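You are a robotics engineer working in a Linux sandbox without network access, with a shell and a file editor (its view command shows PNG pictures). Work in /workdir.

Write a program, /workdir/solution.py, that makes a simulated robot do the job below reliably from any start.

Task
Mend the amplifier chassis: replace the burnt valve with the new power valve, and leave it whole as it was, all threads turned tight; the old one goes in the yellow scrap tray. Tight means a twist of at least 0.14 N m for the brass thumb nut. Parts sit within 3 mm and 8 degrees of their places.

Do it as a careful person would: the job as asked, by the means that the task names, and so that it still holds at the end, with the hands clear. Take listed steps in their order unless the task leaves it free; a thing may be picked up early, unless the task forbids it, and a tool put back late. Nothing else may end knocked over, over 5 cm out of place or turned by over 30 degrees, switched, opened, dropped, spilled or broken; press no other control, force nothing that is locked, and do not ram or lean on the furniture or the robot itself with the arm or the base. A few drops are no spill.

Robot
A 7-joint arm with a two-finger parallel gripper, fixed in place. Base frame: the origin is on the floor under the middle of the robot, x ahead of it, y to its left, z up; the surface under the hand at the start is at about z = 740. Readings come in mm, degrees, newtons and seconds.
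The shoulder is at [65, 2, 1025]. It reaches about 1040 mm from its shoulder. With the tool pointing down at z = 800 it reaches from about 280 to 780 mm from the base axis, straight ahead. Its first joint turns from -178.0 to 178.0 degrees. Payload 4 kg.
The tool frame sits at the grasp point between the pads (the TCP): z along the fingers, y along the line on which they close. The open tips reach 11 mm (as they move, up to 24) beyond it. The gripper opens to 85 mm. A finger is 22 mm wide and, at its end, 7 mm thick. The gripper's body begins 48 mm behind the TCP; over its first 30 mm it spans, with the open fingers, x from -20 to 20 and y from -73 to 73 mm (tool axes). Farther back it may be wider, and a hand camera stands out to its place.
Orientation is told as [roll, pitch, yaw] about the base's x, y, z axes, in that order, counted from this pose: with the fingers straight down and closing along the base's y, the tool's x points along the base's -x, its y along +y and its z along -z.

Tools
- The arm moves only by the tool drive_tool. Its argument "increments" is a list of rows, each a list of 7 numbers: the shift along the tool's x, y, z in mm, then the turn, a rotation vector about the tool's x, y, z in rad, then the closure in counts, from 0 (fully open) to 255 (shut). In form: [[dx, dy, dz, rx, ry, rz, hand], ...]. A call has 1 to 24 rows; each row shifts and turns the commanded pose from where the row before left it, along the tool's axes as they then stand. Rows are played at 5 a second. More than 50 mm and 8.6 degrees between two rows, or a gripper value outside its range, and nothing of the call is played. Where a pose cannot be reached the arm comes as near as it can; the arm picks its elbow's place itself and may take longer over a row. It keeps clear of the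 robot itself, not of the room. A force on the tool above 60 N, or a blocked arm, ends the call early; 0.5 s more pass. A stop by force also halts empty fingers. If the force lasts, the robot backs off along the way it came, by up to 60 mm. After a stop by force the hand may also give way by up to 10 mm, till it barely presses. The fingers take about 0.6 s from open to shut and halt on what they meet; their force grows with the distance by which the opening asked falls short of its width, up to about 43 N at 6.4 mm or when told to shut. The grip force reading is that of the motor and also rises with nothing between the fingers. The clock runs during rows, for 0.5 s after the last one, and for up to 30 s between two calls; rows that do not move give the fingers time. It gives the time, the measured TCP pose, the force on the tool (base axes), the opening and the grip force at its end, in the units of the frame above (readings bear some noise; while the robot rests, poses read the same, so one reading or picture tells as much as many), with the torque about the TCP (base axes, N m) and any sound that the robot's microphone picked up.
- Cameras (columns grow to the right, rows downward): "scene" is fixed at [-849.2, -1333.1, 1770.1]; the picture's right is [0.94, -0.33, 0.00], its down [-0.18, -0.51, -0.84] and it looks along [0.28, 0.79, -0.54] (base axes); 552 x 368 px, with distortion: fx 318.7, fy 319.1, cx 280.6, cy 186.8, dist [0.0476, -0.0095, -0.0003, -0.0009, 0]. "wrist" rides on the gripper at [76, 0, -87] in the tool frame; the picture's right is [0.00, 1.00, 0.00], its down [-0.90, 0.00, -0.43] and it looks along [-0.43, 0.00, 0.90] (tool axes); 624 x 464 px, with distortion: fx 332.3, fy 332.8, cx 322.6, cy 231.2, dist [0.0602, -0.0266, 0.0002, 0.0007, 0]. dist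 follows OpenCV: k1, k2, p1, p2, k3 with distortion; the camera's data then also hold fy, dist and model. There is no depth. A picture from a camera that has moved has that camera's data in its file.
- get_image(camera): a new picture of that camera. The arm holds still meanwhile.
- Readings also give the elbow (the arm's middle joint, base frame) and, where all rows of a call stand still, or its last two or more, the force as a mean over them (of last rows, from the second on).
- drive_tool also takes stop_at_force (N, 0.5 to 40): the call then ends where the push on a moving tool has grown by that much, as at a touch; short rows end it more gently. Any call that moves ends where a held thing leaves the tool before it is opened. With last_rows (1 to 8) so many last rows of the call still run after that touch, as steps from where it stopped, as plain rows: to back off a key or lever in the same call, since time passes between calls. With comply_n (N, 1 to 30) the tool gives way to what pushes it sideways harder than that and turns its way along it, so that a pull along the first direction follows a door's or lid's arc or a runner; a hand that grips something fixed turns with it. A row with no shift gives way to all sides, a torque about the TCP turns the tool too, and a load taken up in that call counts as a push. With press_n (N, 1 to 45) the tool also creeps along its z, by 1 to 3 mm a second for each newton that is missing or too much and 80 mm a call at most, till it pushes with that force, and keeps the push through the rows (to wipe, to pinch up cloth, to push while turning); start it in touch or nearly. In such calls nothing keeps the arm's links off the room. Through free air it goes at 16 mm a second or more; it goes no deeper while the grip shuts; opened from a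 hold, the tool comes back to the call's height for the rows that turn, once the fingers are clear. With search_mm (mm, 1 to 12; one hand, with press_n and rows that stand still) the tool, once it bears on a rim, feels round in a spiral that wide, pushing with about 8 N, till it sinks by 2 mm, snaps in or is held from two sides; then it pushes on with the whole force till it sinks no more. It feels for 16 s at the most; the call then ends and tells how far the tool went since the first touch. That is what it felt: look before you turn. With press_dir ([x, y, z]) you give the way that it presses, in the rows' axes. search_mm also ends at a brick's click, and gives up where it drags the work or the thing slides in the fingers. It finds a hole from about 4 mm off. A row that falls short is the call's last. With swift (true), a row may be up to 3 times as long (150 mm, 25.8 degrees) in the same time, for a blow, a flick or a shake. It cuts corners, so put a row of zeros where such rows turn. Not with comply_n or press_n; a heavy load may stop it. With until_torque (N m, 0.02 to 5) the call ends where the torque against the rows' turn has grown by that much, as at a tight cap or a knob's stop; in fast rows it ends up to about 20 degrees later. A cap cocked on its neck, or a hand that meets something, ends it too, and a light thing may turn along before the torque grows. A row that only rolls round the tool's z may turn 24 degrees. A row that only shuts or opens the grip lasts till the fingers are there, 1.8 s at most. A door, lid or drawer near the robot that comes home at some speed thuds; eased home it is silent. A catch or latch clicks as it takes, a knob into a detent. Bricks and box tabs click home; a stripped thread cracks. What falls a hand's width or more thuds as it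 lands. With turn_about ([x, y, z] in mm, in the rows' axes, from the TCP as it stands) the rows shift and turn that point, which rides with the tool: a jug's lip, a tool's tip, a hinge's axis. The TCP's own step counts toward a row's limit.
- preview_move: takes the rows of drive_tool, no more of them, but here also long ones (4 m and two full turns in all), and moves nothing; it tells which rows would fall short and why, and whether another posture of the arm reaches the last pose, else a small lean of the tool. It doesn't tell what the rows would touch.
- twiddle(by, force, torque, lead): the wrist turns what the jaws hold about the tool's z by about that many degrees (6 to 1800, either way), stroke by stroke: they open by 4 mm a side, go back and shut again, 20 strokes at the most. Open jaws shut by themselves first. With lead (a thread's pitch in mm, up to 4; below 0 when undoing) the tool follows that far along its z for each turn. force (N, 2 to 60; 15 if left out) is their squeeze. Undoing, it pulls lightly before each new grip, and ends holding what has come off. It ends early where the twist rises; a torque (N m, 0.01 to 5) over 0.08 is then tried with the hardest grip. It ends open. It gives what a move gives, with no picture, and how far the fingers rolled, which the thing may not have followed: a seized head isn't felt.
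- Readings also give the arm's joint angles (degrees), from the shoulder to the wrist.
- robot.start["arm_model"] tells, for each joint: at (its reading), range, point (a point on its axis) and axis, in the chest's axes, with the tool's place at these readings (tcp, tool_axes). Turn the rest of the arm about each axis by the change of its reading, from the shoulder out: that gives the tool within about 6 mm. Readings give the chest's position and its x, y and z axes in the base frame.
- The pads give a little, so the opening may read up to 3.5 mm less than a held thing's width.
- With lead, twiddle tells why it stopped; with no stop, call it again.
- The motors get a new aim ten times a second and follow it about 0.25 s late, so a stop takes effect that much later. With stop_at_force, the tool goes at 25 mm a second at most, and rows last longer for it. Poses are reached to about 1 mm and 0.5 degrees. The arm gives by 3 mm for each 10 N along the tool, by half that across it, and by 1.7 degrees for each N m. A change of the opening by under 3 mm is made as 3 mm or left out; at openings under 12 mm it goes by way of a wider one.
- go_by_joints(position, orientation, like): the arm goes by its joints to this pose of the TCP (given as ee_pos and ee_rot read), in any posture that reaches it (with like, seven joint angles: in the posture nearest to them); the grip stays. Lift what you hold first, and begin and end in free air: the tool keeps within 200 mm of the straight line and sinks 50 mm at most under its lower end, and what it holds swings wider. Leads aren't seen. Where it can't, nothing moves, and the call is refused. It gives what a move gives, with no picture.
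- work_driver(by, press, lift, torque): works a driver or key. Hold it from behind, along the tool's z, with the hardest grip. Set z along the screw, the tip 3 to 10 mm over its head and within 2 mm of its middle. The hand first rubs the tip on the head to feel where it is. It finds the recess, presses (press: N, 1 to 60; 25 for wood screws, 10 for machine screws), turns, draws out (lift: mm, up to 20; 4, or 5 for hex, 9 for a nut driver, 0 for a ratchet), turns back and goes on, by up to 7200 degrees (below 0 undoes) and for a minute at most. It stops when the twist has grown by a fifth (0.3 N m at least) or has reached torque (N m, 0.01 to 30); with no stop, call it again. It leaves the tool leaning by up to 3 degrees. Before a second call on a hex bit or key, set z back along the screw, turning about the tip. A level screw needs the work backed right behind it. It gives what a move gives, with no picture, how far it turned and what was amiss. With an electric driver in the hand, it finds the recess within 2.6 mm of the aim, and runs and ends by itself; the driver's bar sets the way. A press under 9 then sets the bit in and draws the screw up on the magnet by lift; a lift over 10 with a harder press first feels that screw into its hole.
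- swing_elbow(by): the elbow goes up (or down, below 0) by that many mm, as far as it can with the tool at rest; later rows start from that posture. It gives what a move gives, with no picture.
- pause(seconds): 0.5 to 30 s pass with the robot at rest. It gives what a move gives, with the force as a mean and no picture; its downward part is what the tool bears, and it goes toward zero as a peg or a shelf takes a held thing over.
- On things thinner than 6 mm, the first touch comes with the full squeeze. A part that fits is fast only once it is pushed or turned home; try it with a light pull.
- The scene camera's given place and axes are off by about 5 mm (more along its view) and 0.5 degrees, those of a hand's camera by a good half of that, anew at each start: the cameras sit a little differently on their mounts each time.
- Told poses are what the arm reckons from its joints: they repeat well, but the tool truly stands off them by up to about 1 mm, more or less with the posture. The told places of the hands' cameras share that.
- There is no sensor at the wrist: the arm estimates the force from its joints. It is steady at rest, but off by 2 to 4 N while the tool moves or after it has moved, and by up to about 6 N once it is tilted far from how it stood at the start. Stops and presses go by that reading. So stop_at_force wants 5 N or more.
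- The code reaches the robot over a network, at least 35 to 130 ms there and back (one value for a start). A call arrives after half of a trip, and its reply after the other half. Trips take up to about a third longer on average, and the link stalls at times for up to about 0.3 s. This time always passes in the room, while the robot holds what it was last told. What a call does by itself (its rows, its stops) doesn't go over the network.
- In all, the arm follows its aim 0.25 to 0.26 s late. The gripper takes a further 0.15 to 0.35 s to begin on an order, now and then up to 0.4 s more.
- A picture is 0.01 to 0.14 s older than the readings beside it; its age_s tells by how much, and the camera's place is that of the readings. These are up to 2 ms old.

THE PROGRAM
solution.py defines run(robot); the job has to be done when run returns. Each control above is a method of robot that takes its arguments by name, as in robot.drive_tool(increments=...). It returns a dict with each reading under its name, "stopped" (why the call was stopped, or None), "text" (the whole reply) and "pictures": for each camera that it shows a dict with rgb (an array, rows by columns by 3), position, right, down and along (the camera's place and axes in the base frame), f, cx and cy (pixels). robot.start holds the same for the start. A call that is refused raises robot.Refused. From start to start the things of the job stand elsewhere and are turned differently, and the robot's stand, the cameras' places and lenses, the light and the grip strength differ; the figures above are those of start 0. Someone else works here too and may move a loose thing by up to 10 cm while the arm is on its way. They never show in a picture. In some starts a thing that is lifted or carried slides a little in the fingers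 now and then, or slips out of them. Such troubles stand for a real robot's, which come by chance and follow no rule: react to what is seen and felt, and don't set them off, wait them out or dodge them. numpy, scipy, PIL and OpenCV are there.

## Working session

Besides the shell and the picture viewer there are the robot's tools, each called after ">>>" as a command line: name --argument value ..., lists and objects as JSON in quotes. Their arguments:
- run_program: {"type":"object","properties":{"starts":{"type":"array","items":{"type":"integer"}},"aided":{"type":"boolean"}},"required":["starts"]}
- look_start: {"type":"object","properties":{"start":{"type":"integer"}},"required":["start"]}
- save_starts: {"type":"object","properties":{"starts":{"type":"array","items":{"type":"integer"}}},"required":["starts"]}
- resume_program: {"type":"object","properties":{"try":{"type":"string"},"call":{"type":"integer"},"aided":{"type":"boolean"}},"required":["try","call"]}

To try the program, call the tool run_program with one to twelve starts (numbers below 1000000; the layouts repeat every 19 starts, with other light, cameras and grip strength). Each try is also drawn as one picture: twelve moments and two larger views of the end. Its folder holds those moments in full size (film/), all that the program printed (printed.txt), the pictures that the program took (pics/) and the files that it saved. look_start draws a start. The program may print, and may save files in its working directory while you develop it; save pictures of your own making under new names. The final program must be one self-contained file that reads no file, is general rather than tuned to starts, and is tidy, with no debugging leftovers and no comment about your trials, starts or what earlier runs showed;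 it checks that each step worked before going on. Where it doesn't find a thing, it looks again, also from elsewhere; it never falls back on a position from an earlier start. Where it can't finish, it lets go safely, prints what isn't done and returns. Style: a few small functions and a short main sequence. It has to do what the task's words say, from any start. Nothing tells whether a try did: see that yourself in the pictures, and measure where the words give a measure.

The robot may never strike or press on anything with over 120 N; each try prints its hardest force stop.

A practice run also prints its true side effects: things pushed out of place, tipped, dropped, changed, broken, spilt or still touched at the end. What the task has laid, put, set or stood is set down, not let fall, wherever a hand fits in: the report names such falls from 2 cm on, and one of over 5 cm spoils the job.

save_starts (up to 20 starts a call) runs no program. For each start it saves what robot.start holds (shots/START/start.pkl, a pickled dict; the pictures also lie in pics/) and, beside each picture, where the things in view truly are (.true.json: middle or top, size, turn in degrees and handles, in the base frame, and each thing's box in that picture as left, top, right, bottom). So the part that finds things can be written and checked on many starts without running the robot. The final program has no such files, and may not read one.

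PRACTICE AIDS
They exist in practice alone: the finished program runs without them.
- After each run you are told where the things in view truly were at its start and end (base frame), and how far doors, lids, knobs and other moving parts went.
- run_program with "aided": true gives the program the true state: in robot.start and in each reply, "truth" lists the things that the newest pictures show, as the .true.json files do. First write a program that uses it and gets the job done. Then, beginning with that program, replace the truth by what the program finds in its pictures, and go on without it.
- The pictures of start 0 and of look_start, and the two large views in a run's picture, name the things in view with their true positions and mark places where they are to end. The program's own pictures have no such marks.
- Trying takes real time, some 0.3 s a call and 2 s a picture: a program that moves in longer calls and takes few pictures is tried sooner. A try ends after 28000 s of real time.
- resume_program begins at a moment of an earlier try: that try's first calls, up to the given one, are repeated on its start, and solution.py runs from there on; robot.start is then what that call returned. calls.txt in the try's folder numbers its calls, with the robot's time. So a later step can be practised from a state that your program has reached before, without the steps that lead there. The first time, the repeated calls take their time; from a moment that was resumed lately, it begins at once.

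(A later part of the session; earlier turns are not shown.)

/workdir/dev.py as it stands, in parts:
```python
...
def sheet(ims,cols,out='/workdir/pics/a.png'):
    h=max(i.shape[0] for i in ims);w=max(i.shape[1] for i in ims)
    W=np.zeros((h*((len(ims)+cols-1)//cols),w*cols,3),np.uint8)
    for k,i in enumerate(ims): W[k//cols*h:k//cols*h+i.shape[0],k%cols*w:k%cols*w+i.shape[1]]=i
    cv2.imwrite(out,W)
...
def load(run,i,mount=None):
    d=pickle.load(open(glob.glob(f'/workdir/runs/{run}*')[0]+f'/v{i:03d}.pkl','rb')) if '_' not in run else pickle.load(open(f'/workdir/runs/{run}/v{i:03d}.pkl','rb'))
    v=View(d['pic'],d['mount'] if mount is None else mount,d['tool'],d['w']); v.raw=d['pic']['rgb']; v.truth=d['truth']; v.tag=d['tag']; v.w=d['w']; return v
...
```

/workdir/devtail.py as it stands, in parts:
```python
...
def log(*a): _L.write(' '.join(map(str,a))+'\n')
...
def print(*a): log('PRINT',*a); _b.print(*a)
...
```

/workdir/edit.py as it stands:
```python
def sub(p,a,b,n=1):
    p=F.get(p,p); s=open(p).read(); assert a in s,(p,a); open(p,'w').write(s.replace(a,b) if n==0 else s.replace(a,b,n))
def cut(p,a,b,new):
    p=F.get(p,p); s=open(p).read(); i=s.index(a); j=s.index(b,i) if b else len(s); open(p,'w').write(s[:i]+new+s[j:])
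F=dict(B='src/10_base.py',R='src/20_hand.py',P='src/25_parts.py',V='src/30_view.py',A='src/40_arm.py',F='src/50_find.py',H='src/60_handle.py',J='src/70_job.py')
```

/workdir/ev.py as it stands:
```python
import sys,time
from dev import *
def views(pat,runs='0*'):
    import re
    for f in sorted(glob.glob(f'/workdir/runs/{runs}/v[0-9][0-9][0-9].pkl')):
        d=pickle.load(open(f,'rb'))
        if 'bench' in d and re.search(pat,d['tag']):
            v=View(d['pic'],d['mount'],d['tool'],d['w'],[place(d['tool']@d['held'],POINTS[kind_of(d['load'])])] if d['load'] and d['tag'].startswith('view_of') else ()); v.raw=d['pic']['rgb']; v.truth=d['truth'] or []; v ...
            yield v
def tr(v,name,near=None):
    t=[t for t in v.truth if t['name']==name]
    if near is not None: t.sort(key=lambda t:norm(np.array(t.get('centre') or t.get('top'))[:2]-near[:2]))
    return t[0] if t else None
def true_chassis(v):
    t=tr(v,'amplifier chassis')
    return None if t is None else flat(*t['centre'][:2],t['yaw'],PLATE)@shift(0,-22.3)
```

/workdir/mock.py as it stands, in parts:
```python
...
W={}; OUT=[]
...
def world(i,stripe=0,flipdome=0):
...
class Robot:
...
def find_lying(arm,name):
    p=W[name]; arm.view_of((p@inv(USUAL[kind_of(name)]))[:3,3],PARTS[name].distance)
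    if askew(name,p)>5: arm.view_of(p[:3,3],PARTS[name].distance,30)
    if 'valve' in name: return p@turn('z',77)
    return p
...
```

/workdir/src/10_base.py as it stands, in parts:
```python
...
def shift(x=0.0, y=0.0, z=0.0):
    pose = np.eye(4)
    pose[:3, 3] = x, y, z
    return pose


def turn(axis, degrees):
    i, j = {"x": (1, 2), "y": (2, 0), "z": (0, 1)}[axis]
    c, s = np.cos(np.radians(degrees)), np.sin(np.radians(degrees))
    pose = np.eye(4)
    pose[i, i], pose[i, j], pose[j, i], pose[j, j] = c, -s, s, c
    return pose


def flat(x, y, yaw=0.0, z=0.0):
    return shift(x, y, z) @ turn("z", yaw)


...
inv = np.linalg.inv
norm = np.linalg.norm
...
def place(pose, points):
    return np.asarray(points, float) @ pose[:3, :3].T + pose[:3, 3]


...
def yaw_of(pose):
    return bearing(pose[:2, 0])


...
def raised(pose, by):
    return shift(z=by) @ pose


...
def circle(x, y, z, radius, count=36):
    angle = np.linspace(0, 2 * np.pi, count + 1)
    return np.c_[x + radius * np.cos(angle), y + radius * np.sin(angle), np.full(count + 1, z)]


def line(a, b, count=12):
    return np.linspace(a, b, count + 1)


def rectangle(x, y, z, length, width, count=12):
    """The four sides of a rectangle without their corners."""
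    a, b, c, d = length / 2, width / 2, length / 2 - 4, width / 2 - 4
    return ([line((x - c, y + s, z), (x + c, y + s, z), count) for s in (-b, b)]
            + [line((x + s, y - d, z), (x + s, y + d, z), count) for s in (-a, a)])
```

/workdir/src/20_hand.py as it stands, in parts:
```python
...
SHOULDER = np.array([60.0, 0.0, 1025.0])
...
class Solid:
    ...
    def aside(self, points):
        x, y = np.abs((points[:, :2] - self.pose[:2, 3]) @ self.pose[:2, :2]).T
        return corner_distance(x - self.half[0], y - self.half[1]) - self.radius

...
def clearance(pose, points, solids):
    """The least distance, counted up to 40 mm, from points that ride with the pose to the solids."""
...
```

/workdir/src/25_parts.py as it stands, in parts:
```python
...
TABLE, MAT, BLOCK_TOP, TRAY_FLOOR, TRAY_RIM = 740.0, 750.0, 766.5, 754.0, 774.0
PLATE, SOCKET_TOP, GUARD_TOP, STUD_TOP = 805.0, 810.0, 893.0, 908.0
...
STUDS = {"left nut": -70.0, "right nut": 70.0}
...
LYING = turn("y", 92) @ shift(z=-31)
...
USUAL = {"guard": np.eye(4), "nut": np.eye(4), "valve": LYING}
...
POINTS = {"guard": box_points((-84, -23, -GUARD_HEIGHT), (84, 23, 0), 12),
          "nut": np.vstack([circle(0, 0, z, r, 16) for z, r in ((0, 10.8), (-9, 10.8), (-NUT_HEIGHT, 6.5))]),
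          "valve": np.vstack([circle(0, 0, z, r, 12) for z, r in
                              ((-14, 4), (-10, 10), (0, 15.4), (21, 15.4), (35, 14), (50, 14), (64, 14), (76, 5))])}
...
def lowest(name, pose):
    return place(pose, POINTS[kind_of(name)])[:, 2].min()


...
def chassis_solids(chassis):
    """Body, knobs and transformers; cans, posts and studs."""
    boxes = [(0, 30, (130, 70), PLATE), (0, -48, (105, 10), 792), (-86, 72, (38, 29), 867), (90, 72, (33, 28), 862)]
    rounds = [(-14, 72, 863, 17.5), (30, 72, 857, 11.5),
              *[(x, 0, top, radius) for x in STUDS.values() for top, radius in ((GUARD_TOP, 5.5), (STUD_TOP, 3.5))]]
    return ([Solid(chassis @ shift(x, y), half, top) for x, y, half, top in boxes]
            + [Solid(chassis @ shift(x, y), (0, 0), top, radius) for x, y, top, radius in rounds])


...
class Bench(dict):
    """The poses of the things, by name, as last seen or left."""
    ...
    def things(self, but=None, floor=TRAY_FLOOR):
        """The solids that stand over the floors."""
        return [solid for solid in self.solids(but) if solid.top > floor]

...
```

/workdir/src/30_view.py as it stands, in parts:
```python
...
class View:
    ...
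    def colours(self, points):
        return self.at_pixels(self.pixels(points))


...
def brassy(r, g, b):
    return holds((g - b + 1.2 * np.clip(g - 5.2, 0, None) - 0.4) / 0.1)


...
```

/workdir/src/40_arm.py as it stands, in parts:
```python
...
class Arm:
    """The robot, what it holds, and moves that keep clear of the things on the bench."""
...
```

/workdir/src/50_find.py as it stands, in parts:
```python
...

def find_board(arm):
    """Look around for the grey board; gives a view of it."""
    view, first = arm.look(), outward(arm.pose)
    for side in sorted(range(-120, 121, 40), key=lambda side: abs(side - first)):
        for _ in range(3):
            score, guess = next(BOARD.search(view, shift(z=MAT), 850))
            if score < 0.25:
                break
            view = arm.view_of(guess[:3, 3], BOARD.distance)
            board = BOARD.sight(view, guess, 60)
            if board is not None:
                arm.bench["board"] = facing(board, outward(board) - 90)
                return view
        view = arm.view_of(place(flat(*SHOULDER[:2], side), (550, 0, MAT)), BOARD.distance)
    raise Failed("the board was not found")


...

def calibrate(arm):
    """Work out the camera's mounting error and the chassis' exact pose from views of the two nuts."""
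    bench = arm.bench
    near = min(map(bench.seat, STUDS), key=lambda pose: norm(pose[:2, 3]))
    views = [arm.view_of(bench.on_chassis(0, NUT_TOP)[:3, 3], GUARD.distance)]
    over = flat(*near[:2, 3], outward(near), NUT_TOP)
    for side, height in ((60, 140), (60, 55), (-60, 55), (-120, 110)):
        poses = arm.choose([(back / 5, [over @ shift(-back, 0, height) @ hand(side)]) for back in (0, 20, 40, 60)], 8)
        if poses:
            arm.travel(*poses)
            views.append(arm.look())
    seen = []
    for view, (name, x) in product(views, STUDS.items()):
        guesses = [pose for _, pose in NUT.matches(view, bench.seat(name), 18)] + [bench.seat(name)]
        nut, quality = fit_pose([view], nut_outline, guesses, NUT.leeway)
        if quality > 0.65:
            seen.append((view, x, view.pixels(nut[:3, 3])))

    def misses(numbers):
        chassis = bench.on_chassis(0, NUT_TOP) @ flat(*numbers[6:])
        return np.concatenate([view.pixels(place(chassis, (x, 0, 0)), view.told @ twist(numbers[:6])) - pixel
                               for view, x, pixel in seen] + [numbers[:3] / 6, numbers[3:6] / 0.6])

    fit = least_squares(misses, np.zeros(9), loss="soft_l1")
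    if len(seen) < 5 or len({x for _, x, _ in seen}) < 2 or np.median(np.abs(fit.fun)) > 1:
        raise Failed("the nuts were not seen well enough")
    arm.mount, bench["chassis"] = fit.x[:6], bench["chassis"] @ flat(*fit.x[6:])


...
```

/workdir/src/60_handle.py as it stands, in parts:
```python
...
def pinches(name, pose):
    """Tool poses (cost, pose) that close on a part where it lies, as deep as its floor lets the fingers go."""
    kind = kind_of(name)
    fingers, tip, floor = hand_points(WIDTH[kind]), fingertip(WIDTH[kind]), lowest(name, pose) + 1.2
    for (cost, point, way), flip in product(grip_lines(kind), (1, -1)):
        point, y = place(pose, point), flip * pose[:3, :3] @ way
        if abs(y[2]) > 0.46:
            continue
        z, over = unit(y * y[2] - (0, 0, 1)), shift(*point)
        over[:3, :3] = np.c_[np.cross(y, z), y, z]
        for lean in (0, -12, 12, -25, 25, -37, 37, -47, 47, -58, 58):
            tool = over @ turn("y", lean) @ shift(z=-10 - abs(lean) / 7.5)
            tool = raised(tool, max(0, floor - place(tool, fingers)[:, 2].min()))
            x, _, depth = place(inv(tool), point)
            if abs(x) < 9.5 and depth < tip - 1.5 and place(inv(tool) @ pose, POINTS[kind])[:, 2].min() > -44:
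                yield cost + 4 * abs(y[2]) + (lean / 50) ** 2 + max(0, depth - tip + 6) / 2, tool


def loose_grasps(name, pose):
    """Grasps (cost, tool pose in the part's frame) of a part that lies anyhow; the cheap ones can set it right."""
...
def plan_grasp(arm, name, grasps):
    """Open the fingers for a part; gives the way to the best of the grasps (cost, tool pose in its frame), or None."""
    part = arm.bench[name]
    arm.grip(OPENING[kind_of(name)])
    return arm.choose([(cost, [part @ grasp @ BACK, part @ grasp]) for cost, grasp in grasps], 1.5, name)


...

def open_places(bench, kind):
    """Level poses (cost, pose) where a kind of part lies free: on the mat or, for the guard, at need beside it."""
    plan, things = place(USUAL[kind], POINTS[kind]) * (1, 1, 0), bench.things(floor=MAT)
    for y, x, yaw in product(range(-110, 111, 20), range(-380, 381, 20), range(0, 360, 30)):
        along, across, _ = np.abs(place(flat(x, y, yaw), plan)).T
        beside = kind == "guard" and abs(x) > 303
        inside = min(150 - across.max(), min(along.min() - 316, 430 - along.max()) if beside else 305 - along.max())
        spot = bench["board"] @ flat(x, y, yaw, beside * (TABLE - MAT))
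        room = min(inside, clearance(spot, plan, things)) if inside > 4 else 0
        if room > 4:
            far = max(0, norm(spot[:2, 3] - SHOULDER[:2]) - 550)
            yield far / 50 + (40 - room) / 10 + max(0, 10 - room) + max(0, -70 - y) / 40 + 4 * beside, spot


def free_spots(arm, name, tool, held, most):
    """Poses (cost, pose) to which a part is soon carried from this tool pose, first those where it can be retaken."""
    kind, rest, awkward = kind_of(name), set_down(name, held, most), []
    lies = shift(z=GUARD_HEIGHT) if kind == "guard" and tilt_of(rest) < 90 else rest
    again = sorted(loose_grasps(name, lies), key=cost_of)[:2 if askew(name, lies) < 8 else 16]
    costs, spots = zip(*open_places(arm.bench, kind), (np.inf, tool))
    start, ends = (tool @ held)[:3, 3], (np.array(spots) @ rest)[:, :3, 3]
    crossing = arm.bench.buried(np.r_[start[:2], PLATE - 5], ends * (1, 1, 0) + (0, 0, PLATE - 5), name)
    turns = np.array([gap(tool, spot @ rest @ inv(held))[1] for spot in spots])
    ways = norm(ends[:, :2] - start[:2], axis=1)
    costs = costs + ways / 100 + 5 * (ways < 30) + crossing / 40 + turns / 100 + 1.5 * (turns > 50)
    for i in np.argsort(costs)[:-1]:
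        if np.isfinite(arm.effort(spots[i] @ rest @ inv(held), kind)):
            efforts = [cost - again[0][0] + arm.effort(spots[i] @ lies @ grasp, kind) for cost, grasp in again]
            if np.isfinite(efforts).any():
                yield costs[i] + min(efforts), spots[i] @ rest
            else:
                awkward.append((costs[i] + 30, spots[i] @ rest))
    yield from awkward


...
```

View /workdir/pics/a.png

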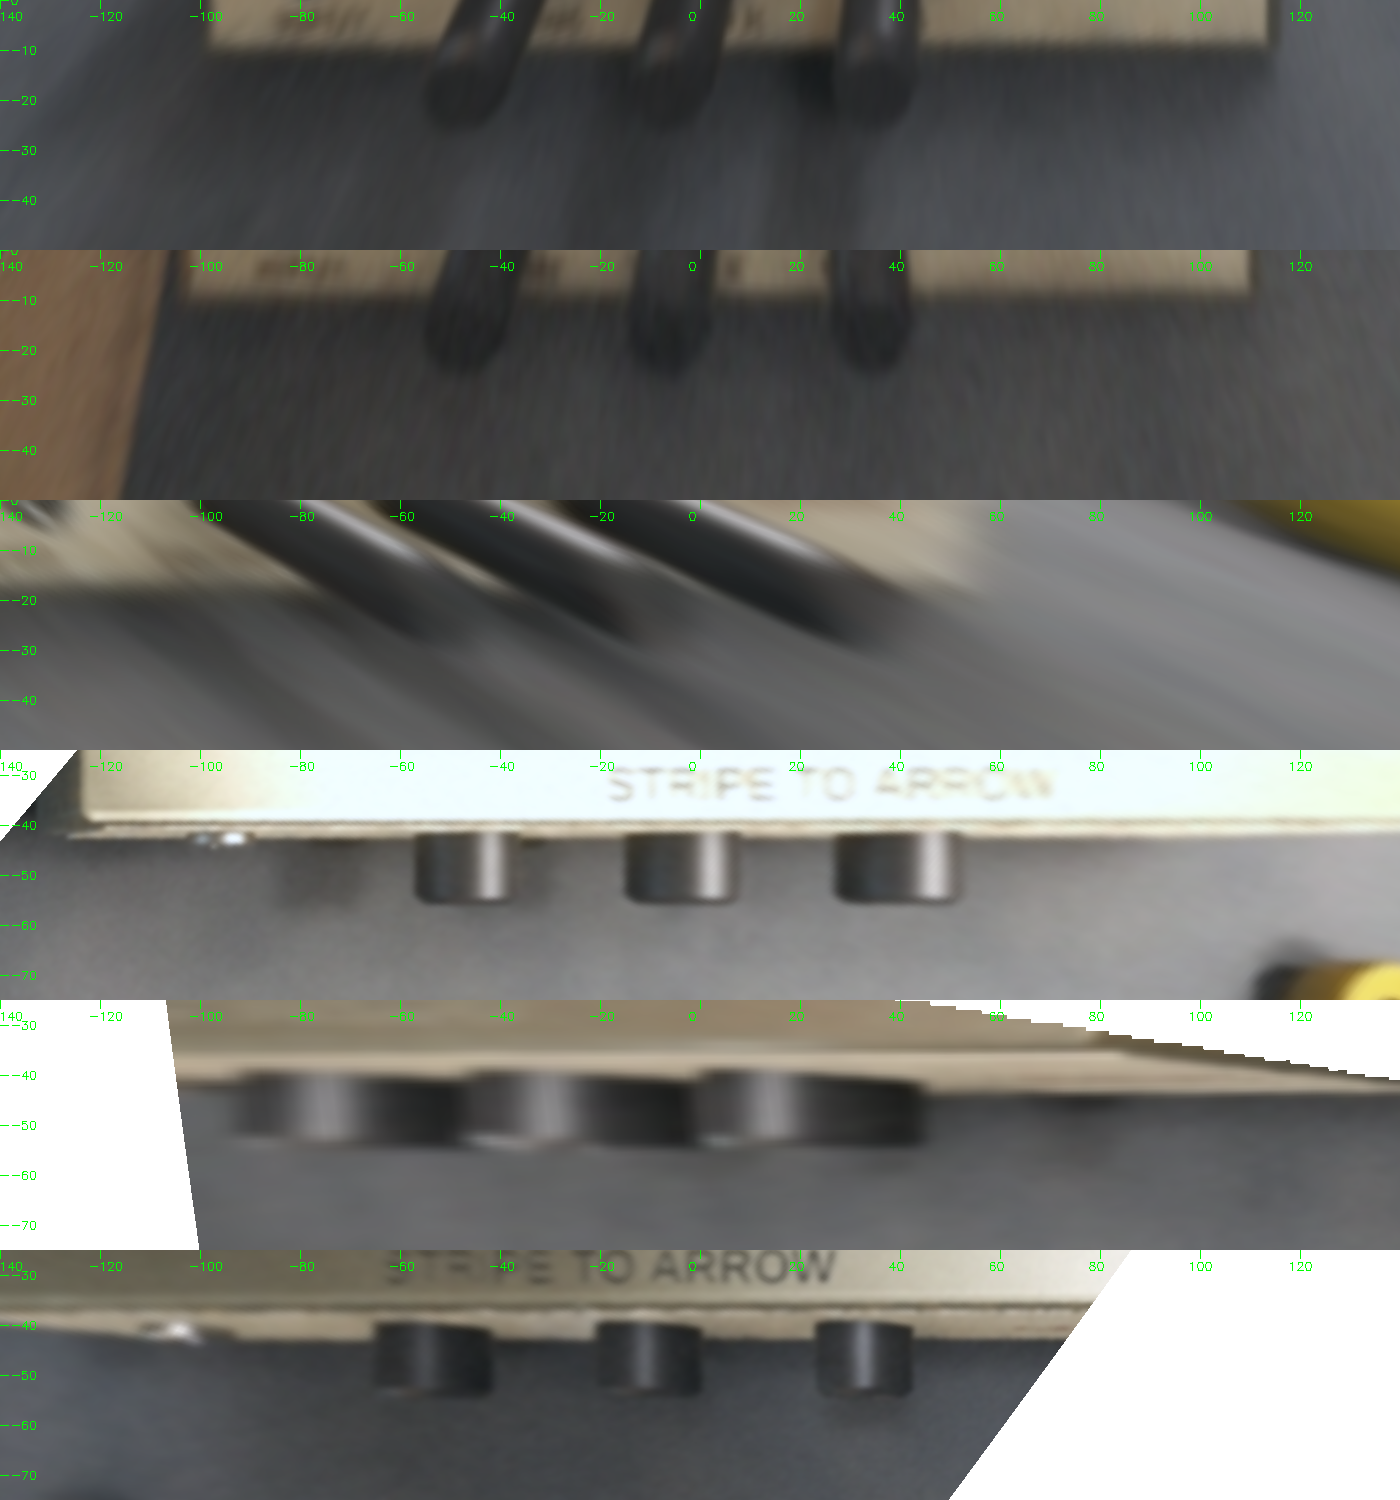

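```bash
cd /workdir; cat > mc.py <<'E'
"""reach of a fallen nut near things: mc.py SEED COUNT"""
from mock import *
import mock,collections
rng=np.random.default_rng(int(sys.argv[1])); res=[]
for n in range(int(sys.argv[2])):
    i=int(rng.integers(19)); world(i); r=Robot(i)
    W['new valve']=W['burnt valve']; W['burnt valve']=flat(*W['tray'][:2,3],yaw_of(W['tray']),769)@LYING
    arm=Arm(r,Bench(W)); b=arm.bench; del b['left nut']
    if rng.random()<.5: del b['right nut']
    T=b.things(floor=MAT); T=[s for s in T if s.top!=792 and s.top!=790]
    while True:
        tilt=rng.choice([0,90,180]); c=W['chassis']@shift(rng.uniform(-200,200),rng.uniform(-110,170))
        p=flat(*c[:2,3],rng.uniform(0,360),780)@turn('y',tilt)@shift(z=6.5)
        p=raised(p,MAT-lowest('nut',p)); d=clearance(p,POINTS['nut'],T); x,y,_=place(inv(W['board']),p[:3,3])
        if 0<d<35 and abs(x)<292 and abs(y)<137: break
    b['left nut']=p; arm.robot.w=34; t0=time.time()
    ok=plan_grasp(arm,'left nut',loose_grasps('left nut',p)) is not None
    res.append((i,tilt,d,place(inv(W['chassis']),p[:3,3])[:2],ok,time.time()-t0))
pickle.dump(res,open(f'mc{sys.argv[1]}.pkl','wb'))
E
cat > mcs.py <<'E'
import pickle,numpy as np,sys,cv2
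R=sum([pickle.load(open(f'mc{k}.pkl','rb')) for k in (1,2)],[])
for t in (0,90,180):
    print(t,[f"{lo}:{sum(r[4] for r in R if r[1]==t and lo<=r[2]<lo+7)}/{sum(1 for r in R if r[1]==t and lo<=r[2]<lo+7)}" for lo in range(0,35,7)])
for nm,f in (('front',lambda p:p[1]<-40),('back',lambda p:p[1]>100),('side',lambda p:-40<=p[1]<=100)): print(nm,sum(r[4] for r in R if f(r[3])),'/',sum(1 for r in R if f(r[3])))
print('all',np.mean([r[4] for r in R]),'cpu',np.mean([r[5] for r in R]),max(r[5] for r in R))
im=np.full((700,900,3),255,np.uint8); cv2.rectangle(im,(450-260,400+80),(450+260,400-200),(0,0,0))
for r in R: cv2.circle(im,(int(450+2*r[3][0]),int(400-2*r[3][1])),{0:3,90:5,180:7}[r[1]],(0,160,0) if r[4] else (0,0,255),2)
cv2.imwrite('pics/a.png',im)
E
export OMP_NUM_THREADS=1; time (python mc.py 1 200 & python mc.py 2 200; wait); python mcs.py
```

```text
0 ['0:2/21', '7:18/29', '14:17/26', '21:28/33', '28:32/34']
90 ['0:4/28', '7:8/32', '14:12/23', '21:19/25', '28:21/25']
180 ['0:11/29', '7:13/27', '14:16/20', '21:18/21', '28:27/27']
front 78 / 133
back 67 / 136
side 101 / 131
all 0.615 cpu 0.28515255093574526 0.8776829242706299
real	1m2.902s
user	1m55.498s
sys	0m0.315s
```

```bash
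cd /workdir; cat > e3.py <<'E'
from edit import *
sub('P','''    """Body, knobs and transformers; cans, posts and studs."""
    boxes = [(0, 30, (130, 70), PLATE), (0, -48, (105, 10), 792), (-86, 72, (38, 29), 867), (90, 72, (33, 28), 862)]
''','''    """Body, transformers, lamp and knobs; cans, posts and studs."""
    boxes = [(0, 30, (130, 70), PLATE), (-86, 72, (38, 29), 867), (90, 72, (33, 28), 862),
             (-100, -42, (7, 2.5), 790), *[(x, -48, (9, 7.5), 792) for x in (-50, -8, 34)]]
''')
sub('H','''        for lean in (0, -12, 12, -25, 25, -37, 37, -47, 47, -58, 58):
            tool = over @ turn("y", lean) @ shift(z=-10 - abs(lean) / 7.5)
''','''        for lean, off in product((0, -12, 12, -25, 25, -37, 37, -47, 47, -58, 58), (0, -6, 6) if kind == "nut" else [0]):
            tool = over @ turn("y", lean) @ shift(off, 0, -10 - abs(lean) / 7.5)
''')
sub('H','yield cost + 4 * abs(y[2]) +','yield cost + abs(off) / 3 + 4 * abs(y[2]) +')
E
python e3.py; export OMP_NUM_THREADS=1; time (python mc.py 1 200 & python mc.py 2 200; wait); python mcs.py
```

```text
0 ['0:7/21', '7:22/29', '14:23/26', '21:29/33', '28:33/34']
90 ['0:7/28', '7:13/32', '14:18/23', '21:22/25', '28:24/25']
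180 ['0:13/29', '7:15/27', '14:17/20', '21:19/21', '28:27/27']
front 105 / 133
back 76 / 136
side 108 / 131
all 0.7225 cpu 0.637759810090065 2.0634007453918457
real	2m9.893s
user	4m14.768s
sys	0m0.324s
```

View /workdir/pics/a.png

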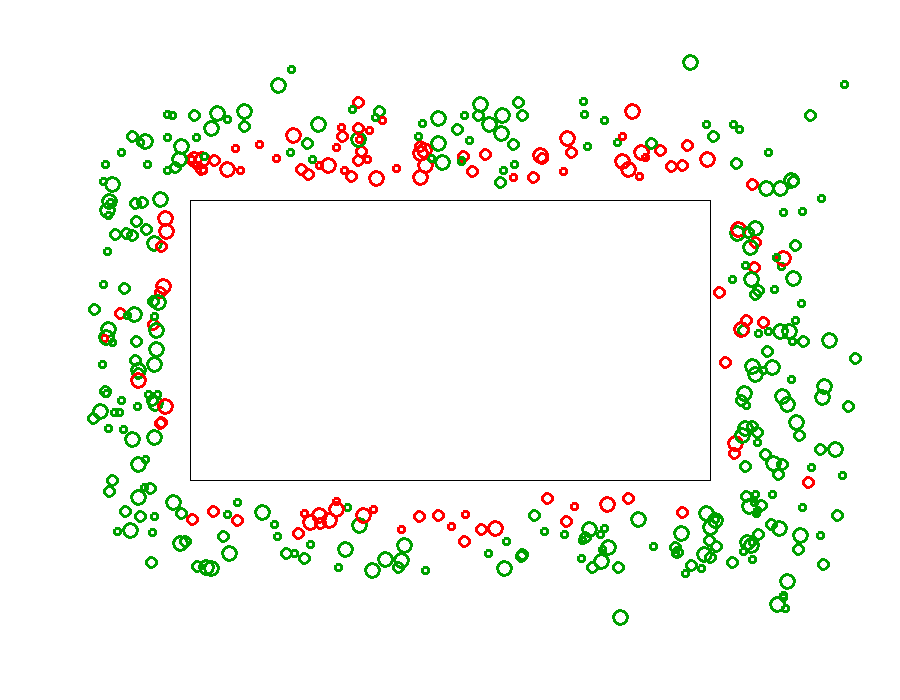

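```bash
cd /workdir; cat > t98.py <<'E'
from ev import *
ims=[]; done=set()
for d in sorted(glob.glob('runs/02[5-8]_*')):
    L=int(d.split('start')[1])%19
    if L in done: continue
    run=d.split('/')[1]; vs=[]
    for v in views('find_board',run): vs.append(v)
    b=None
    for v in views('calibrate',run): b=v.d['bench']; break
    if not vs or b is None: continue
    done.add(L); v=vs[-1]
    U,V=np.meshgrid(np.arange(-600,600,3.),np.arange(330,-330,-3.))
    im=np.uint8(np.nan_to_num(v.colours(place(b['board'],np.dstack([U,V,0*U-10]))),nan=255).clip(0,255))[...,::-1].copy()
    cv2.line(im,(0,170),(400,170),(0,255,0)); s=place(inv(b['board']),SHOULDER)
    cv2.circle(im,(int((s[0]+600)/3),int((330-s[1])/3)),230,(255,0,0)); cv2.putText(im,str(L),(5,15),0,.5,(0,0,255),2)
    ims.append((L,im))
sheet([i for _,i in sorted(ims,key=lambda t:t[0])],4)
E
python t98.py
```

```text
(no output)
```

View /workdir/pics/a.png

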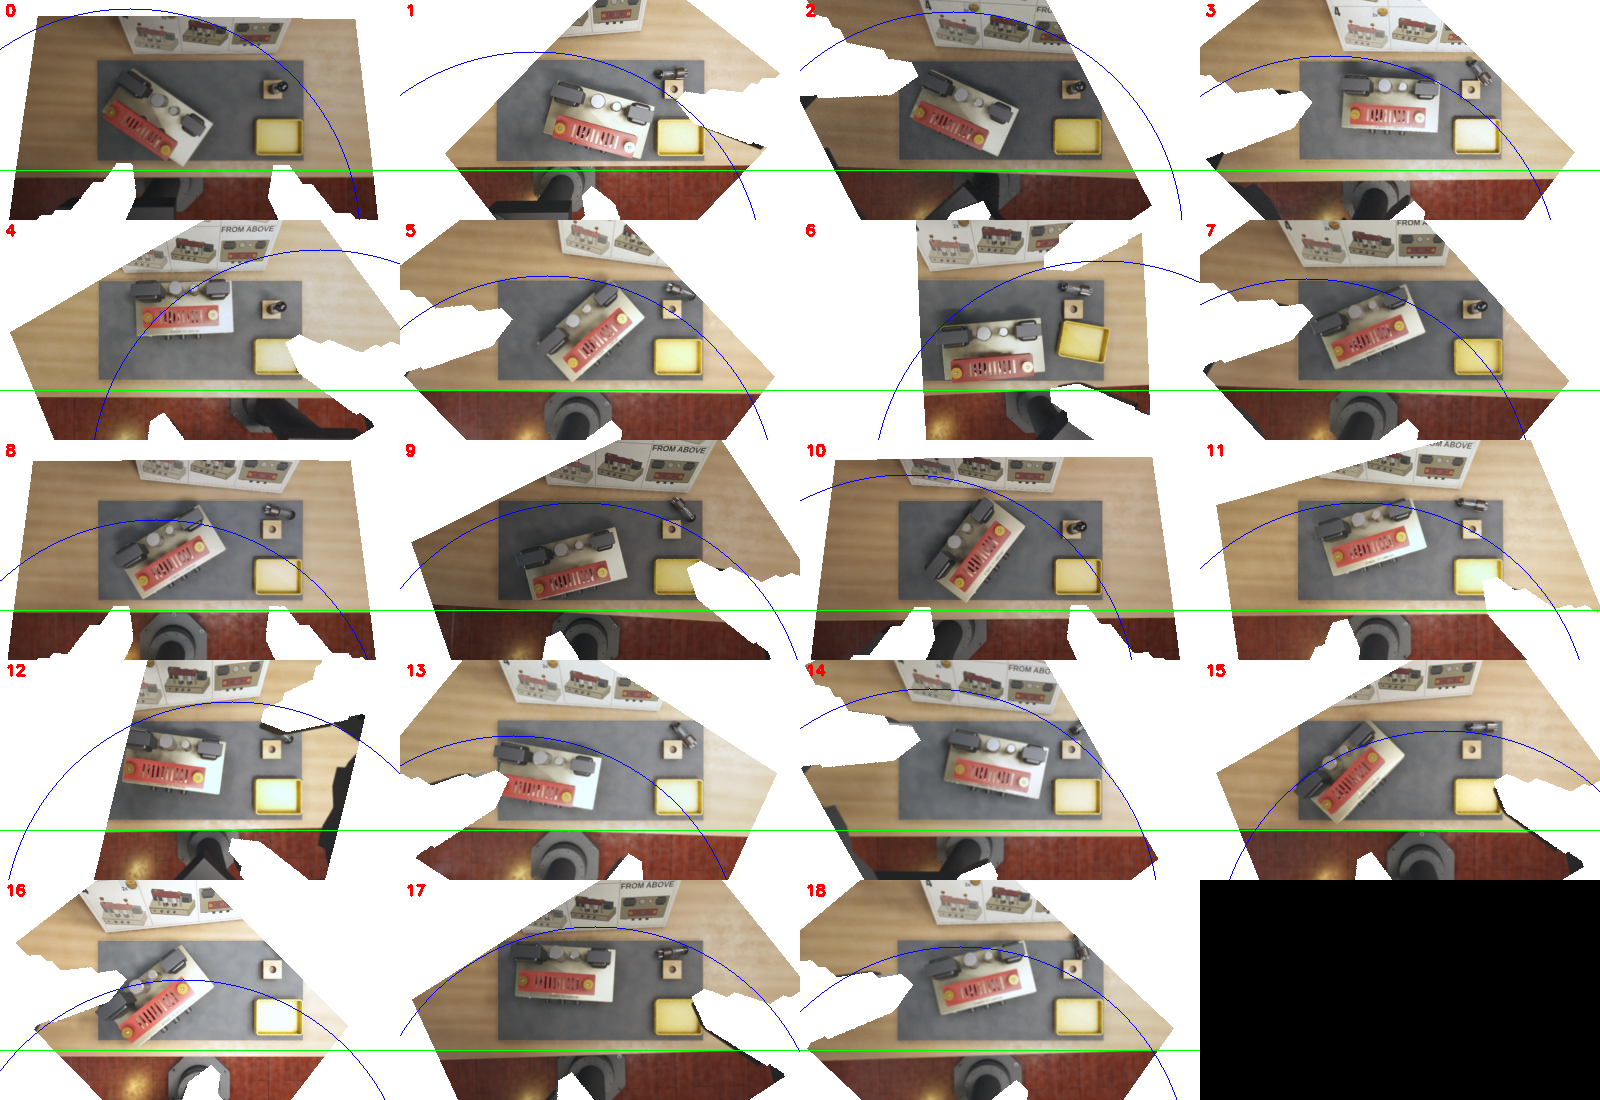

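```bash
cd /workdir; cat > t99.py <<'E'
from ev import *
out=[]
for d in sorted(glob.glob('runs/02[3-8]_*')):
    run=d.split('/')[1]; vs=list(views('find_board',run))
    b=next((v.d['bench'] for v in views('calibrate',run)),None)
    if not vs or b is None: continue
    v=vs[-1]; res=[]
    for xs in (np.arange(-450,-320,4.),np.arange(320,450,4.)):
        U,V=np.meshgrid(xs,np.arange(-140,150,4.))
        c=np.log(v.colours(place(b['board'],np.dstack([U,V,0*U-10])))+8); ok=np.isfinite(c[...,0])
        if ok.sum()>100: r,g,bl=c[ok].T; res.append((brassy(r,g,bl).mean(),np.median(g-bl),np.median(r-g),np.median(g)))
    if res: out.append((max(res),run))
for o in sorted(out)[::-1][:12]+sorted(out)[:3]: print(np.round(o[0],2),o[1])
print(len(out),np.percentile([o[0][0] for o in out],[10,25,50,75,90]))
E
python t99.py
```

```text
[ 0.91  0.07 -0.04  5.56] 028_start207
[0.32 0.06 0.01 5.51] 027_start191
[0.19 0.06 0.03 5.5 ] 025_start168
[0.01 0.11 0.06 5.44] 027_start203
[-0.15  0.07  0.04  5.46] 027_start189
[-0.27  0.18  0.08  5.36] 025_start164
[-0.27  0.13  0.07  5.4 ] 027_start194
[-0.32  0.05  0.02  5.47] 023_start158
[-0.34  0.17  0.09  5.37] 026_start176
[-0.41  0.14  0.07  5.38] 026_start182
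[-0.49  0.08  0.03  5.43] 025_start165
[-0.55  0.11  0.06  5.39] 023_start163
[-1.    0.26  0.16  4.89] 023_start156
[-1.    0.27  0.19  4.65] 025_start173
[-1.    0.26  0.16  4.89] 023_start155
60 [-1.   -0.98 -0.91 -0.62 -0.27]
```

```bash
cd /workdir; cp -r src src_028; cat > e4.py <<'E'
from edit import *
cut('H','def open_places','def free_spots','''def hazard(bench, x, y):
    """The share of the ground round a place on the board that is off the table or, less bad, close to things."""
    around = np.vstack([circle(x, y, 0, radius, 24) for radius in range(30, 180, 30)])
    close = np.any([solid.aside(place(bench["board"], around)) < 25 for solid in bench.things(floor=MAT)], axis=0)
    return np.mean(np.where(around[:, 1] < -180, 1, 0.3 * close))


def open_places(bench, kind):
    """Level poses (cost, pose) where a kind of part lies free: on the mat or, for the guard, at need beside it."""
    plan, things = place(USUAL[kind], POINTS[kind]) * (1, 1, 0), bench.things(floor=MAT)
    for y, x in product(range(-110, 111, 20), range(-380, 381, 20)):
        beside, risk = kind == "guard" and abs(x) > 303, hazard(bench, x, y) * (60 if kind == "nut" else 8)
        for yaw in range(0, 360, 30):
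            along, across, _ = np.abs(place(flat(x, y, yaw), plan)).T
            inside = min(150 - across.max(), min(along.min() - 316, 430 - along.max()) if beside else 305 - along.max())
            spot = bench["board"] @ flat(x, y, yaw, beside * (TABLE - MAT))
            room = min(inside, clearance(spot, plan, things)) if inside > 4 else 0
            if room > 4:
                far = max(0, norm(spot[:2, 3] - SHOULDER[:2]) - 550)
                yield risk + far / 50 + (40 - room) / 10 + max(0, 10 - room) + 4 * beside, spot


''')
sub('H','''        for lean, off in product((0, -12, 12, -25, 25, -37, 37, -47, 47, -58, 58), (0, -6, 6) if kind == "nut" else [0]):
''','''        for lean, off in product((0, -12, 12, -25, 25, -37, 37, -47, 47, -58, 58), offsets):
''')
sub('H','''    for (cost, point, way), flip in product''','''    offsets = (0, -6, 6) if kind == "nut" else (0,)
    for (cost, point, way), flip in product''')
E
python e4.py; sed -i "s/if 'valve' in name: return p@turn('z',77)/if 'valve' in name: return flat(*place(p,(0,0,31))[:2],bearing(p[:2,2]),place(p,(0,0,31))[2])@LYING/" mock.py
cat > mp.py <<'E'
"""parking places per layout: mp.py LAYOUTS"""
from mock import *
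import mock
class Stop(Exception): pass
def stop(arm): raise Stop
mock.tell_valves_apart=stop
rng=np.random.default_rng(0); D=np.array([39,48,57,60,68,99,107,108,117,135,141,176,30,80])
def risk(b,p):
    T=b.things(floor=MAT); a=rng.uniform(0,2*np.pi,600); d=rng.choice(D,600); u=np.c_[np.cos(a),np.sin(a),0*a]
    pts=p[:3,3]+u[None]*(d[None,:]*np.linspace(0,1,40)[:,None])[...,None]
    dist=np.min([s.aside(pts.reshape(-1,3)) for s in T],axis=0).reshape(40,600)
    hit=(dist<11).any(0); gap_=np.where(hit,rng.uniform(0,45,600),dist[-1]-11)
    off=~hit&(place(inv(b['board']),pts[-1])[:,1]<-192)
    return off.mean(),np.mean(~off*np.interp(gap_,[0,7,14,21,35],[.7,.55,.3,.12,0]))
for i in map(int,sys.argv[1:]):
    world(i); r=Robot(i); OUT.clear(); t0=time.time()
    try: run(r)
    except Stop: pass
    b=Bench(W); b['guard']=b['chassis']@shift(z=88); b.pop('new valve'); 
    rs=[risk(Bench({k:v for k,v in b.items() if 'nut' not in k}),W[n]) for n in STUDS]
    print('L',i,' '.join(o for o in OUT if o.startswith('put') and 'new' not in o),'dist',[round(norm(W[n][:2,3]-SHOULDER[:2])) for n in (*STUDS,'guard')],'risk',np.round(np.mean(rs,axis=0),2),'cpu %.0f'%(time.time()-t0),flush=True)
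E
export OMP_NUM_THREADS=1; (python mp.py 0 1 2 3 4 5 6 7 8 9 > m1.txt 2>&1 & python mp.py 10 11 12 13 14 15 16 17 18 > m2.txt 2>&1; wait); grep -h -v REFUSED m1.txt m2.txt | cut -c1-200
mv src src_new; cp -r src_028 src; (python mp.py 0 1 2 3 4 5 6 7 8 9 > m1.txt 2>&1 & python mp.py 10 11 12 13 14 15 16 17 18 > m2.txt 2>&1; wait); rm -r src; mv src_new src; echo OLD; grep -h ^L m1.txt m2.txt | cut -c1-200
```

```text
L 0 put left(-280,110)t0 put right(80,-30)t0 put guard(40,90)t0 dist [504, 462, 541] risk [0.   0.12] cpu 30
L 1 put left(-280,10)t0 put right(-220,10)t0 put guard(-200,-110)t0 dist [532, 526, 406] risk [0.   0.04] cpu 22
L 2 put left(-280,110)t0 put right(100,-30)t0 put guard(60,90)t0 dist [525, 433, 522] risk [0.   0.13] cpu 22
L 3 put left(-260,-30)t0 put right(-240,50)t0 put guard(-180,-110)t0 dist [498, 575, 416] risk [0.   0.05] cpu 36
L 4 put left(-219,-50)t0 put right(281,110)t0 put guard(-20,-90)t0 dist [712, 571, 531] risk [0.01 0.1 ] cpu 19
L 5 put left(-280,-30)t0 put right(-280,50)t0 put guard(-220,30)t0 dist [508, 586, 557] risk [0.   0.02] cpu 26
L 6 put left(-240,-30)t0 put right(281,90)t0 put guard(-0,110)t0 dist [688, 564, 650] risk [0.  0.1] cpu 34
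L 7 put left(-280,-30)t0 put right(100,-50)t0 put guard(40,-110)t0 dist [508, 617, 533] risk [0.01 0.12] cpu 23
L 8 put left(-280,-50)t0 put right(100,-30)t0 put guard(60,-110)t0 dist [564, 609, 520] risk [0.01 0.13] cpu 33
L 9 put left(-280,-50)t0 put right(120,10)t0 put guard(-180,90)t0 dist [548, 587, 653] risk [0.01 0.14] cpu 30
L 10 put left(-260,70)t0 put right(-260,-30)t0 put guard(80,-50)t0 dist [540, 440, 550] risk [0.   0.07] cpu 28
L 11 put left(-260,-30)t0 put right(100,-30)t0 put guard(40,-90)t0 dist [545, 564, 487] risk [0.01 0.13] cpu 45
L 12 put left(-260,-50)t0 put right(121,10)t0 put guard(-200,-110)t0 dist [562, 498, 478] risk [0.   0.14] cpu 47
L 13 put left(-280,111)t0 put right(120,10)t0 put guard(80,-50)t0 dist [694, 709, 637] risk [0.   0.13] cpu 39
L 14 put left(-240,-10)t0 put right(-260,50)t0 put guard(-200,-90)t0 dist [431, 492, 350] risk [0.   0.05] cpu 28
L 15 put left(101,-50)t0 put right(101,70)t0 put guard(40,-30)t0 dist [525, 645, 551] risk [0.   0.13] cpu 24
L 16 put left(80,-30)t0 put right(100,30)t0 put guard(40,-110)t0 dist [641, 704, 555] risk [0.01 0.15] cpu 25
L 17 put left(-259,-70)t0 put right(80,-30)t0 put guard(-100,-110)t0 dist [495, 482, 401] risk [0.02 0.1 ] cpu 37
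   JUMP [-115.86   62.47  -73.1    95.23  -88.77  -47.34  -51.61] [ -80.59   40.98   -0.     90.18  -31.86   20.97 -132.29] travel view_of
L 18 put left(-260,-30)t0 put right(100,-50)t0 put guard(-0,-110)t0 dist [543, 552, 462] risk [0.01 0.11] cpu 23
OLD
L 0 put left(-40,110)t0 put right(80,-70)t0 put guard(60,50)t0 dist [528, 432, 516] risk [0.02 0.16] cpu 18
L 1 put left(-160,-110)t0 put right(40,110)t0 put guard(-220,10)t0 dist [408, 670, 526] risk [0.07 0.14] cpu 27
L 2 put left(-260,-70)t0 put right(100,-70)t0 put guard(60,90)t0 dist [348, 400, 522] risk [0.04 0.13] cpu 31
L 3 put left(-220,-30)t0 put right(20,-110)t0 put guard(-180,-110)t0 dist [495, 472, 416] risk [0.08 0.1 ] cpu 43
L 4 put left(81,-70)t0 put right(141,30)t0 put guard(-60,-90)t0 dist [479, 534, 561] risk [0.02 0.19] cpu 25
L 5 put left(80,-90)t0 put right(120,-50)t0 put guard(-240,10)t0 dist [494, 549, 540] risk [0.05 0.18] cpu 30
L 6 put left(-239,-90)t0 put right(181,-110)t0 put guard(0,110)t0 dist [650, 379, 650] risk [0.12 0.09] cpu 27
L 7 put left(-240,-90)t0 put right(80,-50)t0 put guard(40,-110)t0 dist [449, 605, 533] risk [0.05 0.12] cpu 17
L 8 put left(-260,-90)t0 put right(80,-50)t0 put guard(60,-110)t0 dist [520, 582, 520] risk [0.05 0.13] cpu 27
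L 9 put left(-260,-90)t0 put right(120,10)t0 put guard(-180,90)t0 dist [504, 587, 653] risk [0.04 0.14] cpu 28
L 10 put left(120,-70)t0 put right(-240,90)t0 put guard(100,-10)t0 dist [562, 561, 593] risk [0.02 0.11] cpu 30
L 11 put left(-240,-70)t0 put right(100,-30)t0 put guard(40,-90)t0 dist [501, 564, 487] risk [0.04 0.13] cpu 34
L 12 put left(-239,-90)t0 put right(121,10)t0 put guard(380,-30)t0 dist [518, 498, 540] risk [0.04 0.14] cpu 30
L 13 put left(-260,-110)t0 put right(0,-110)t0 put guard(80,-50)t0 dist [472, 544, 637] risk [0.14 0.1 ] cpu 26
L 14 put left(-200,30)t0 put right(120,-111)t0 put guard(-200,-50)t0 dist [470, 466, 390] risk [0.07 0.14] cpu 39
L 15 put left(81,-70)t0 put right(121,-30)t0 put guard(60,-10)t0 dist [506, 544, 568] risk [0.03 0.12] cpu 20
L 16 put left(100,-110)t0 put right(80,30)t0 put guard(100,-30)t0 dist [568, 700, 646] risk [0.07 0.13] cpu 26
L 17 put left(-239,-90)t0 put right(0,-90)t0 put guard(-120,-110)t0 dist [468, 412, 405] risk [0.08 0.08] cpu 32
L 18 put left(-220,-50)t0 put right(100,-70)t0 put guard(-0,-110)t0 dist [514, 534, 462] risk [0.03 0.13] cpu 28
```

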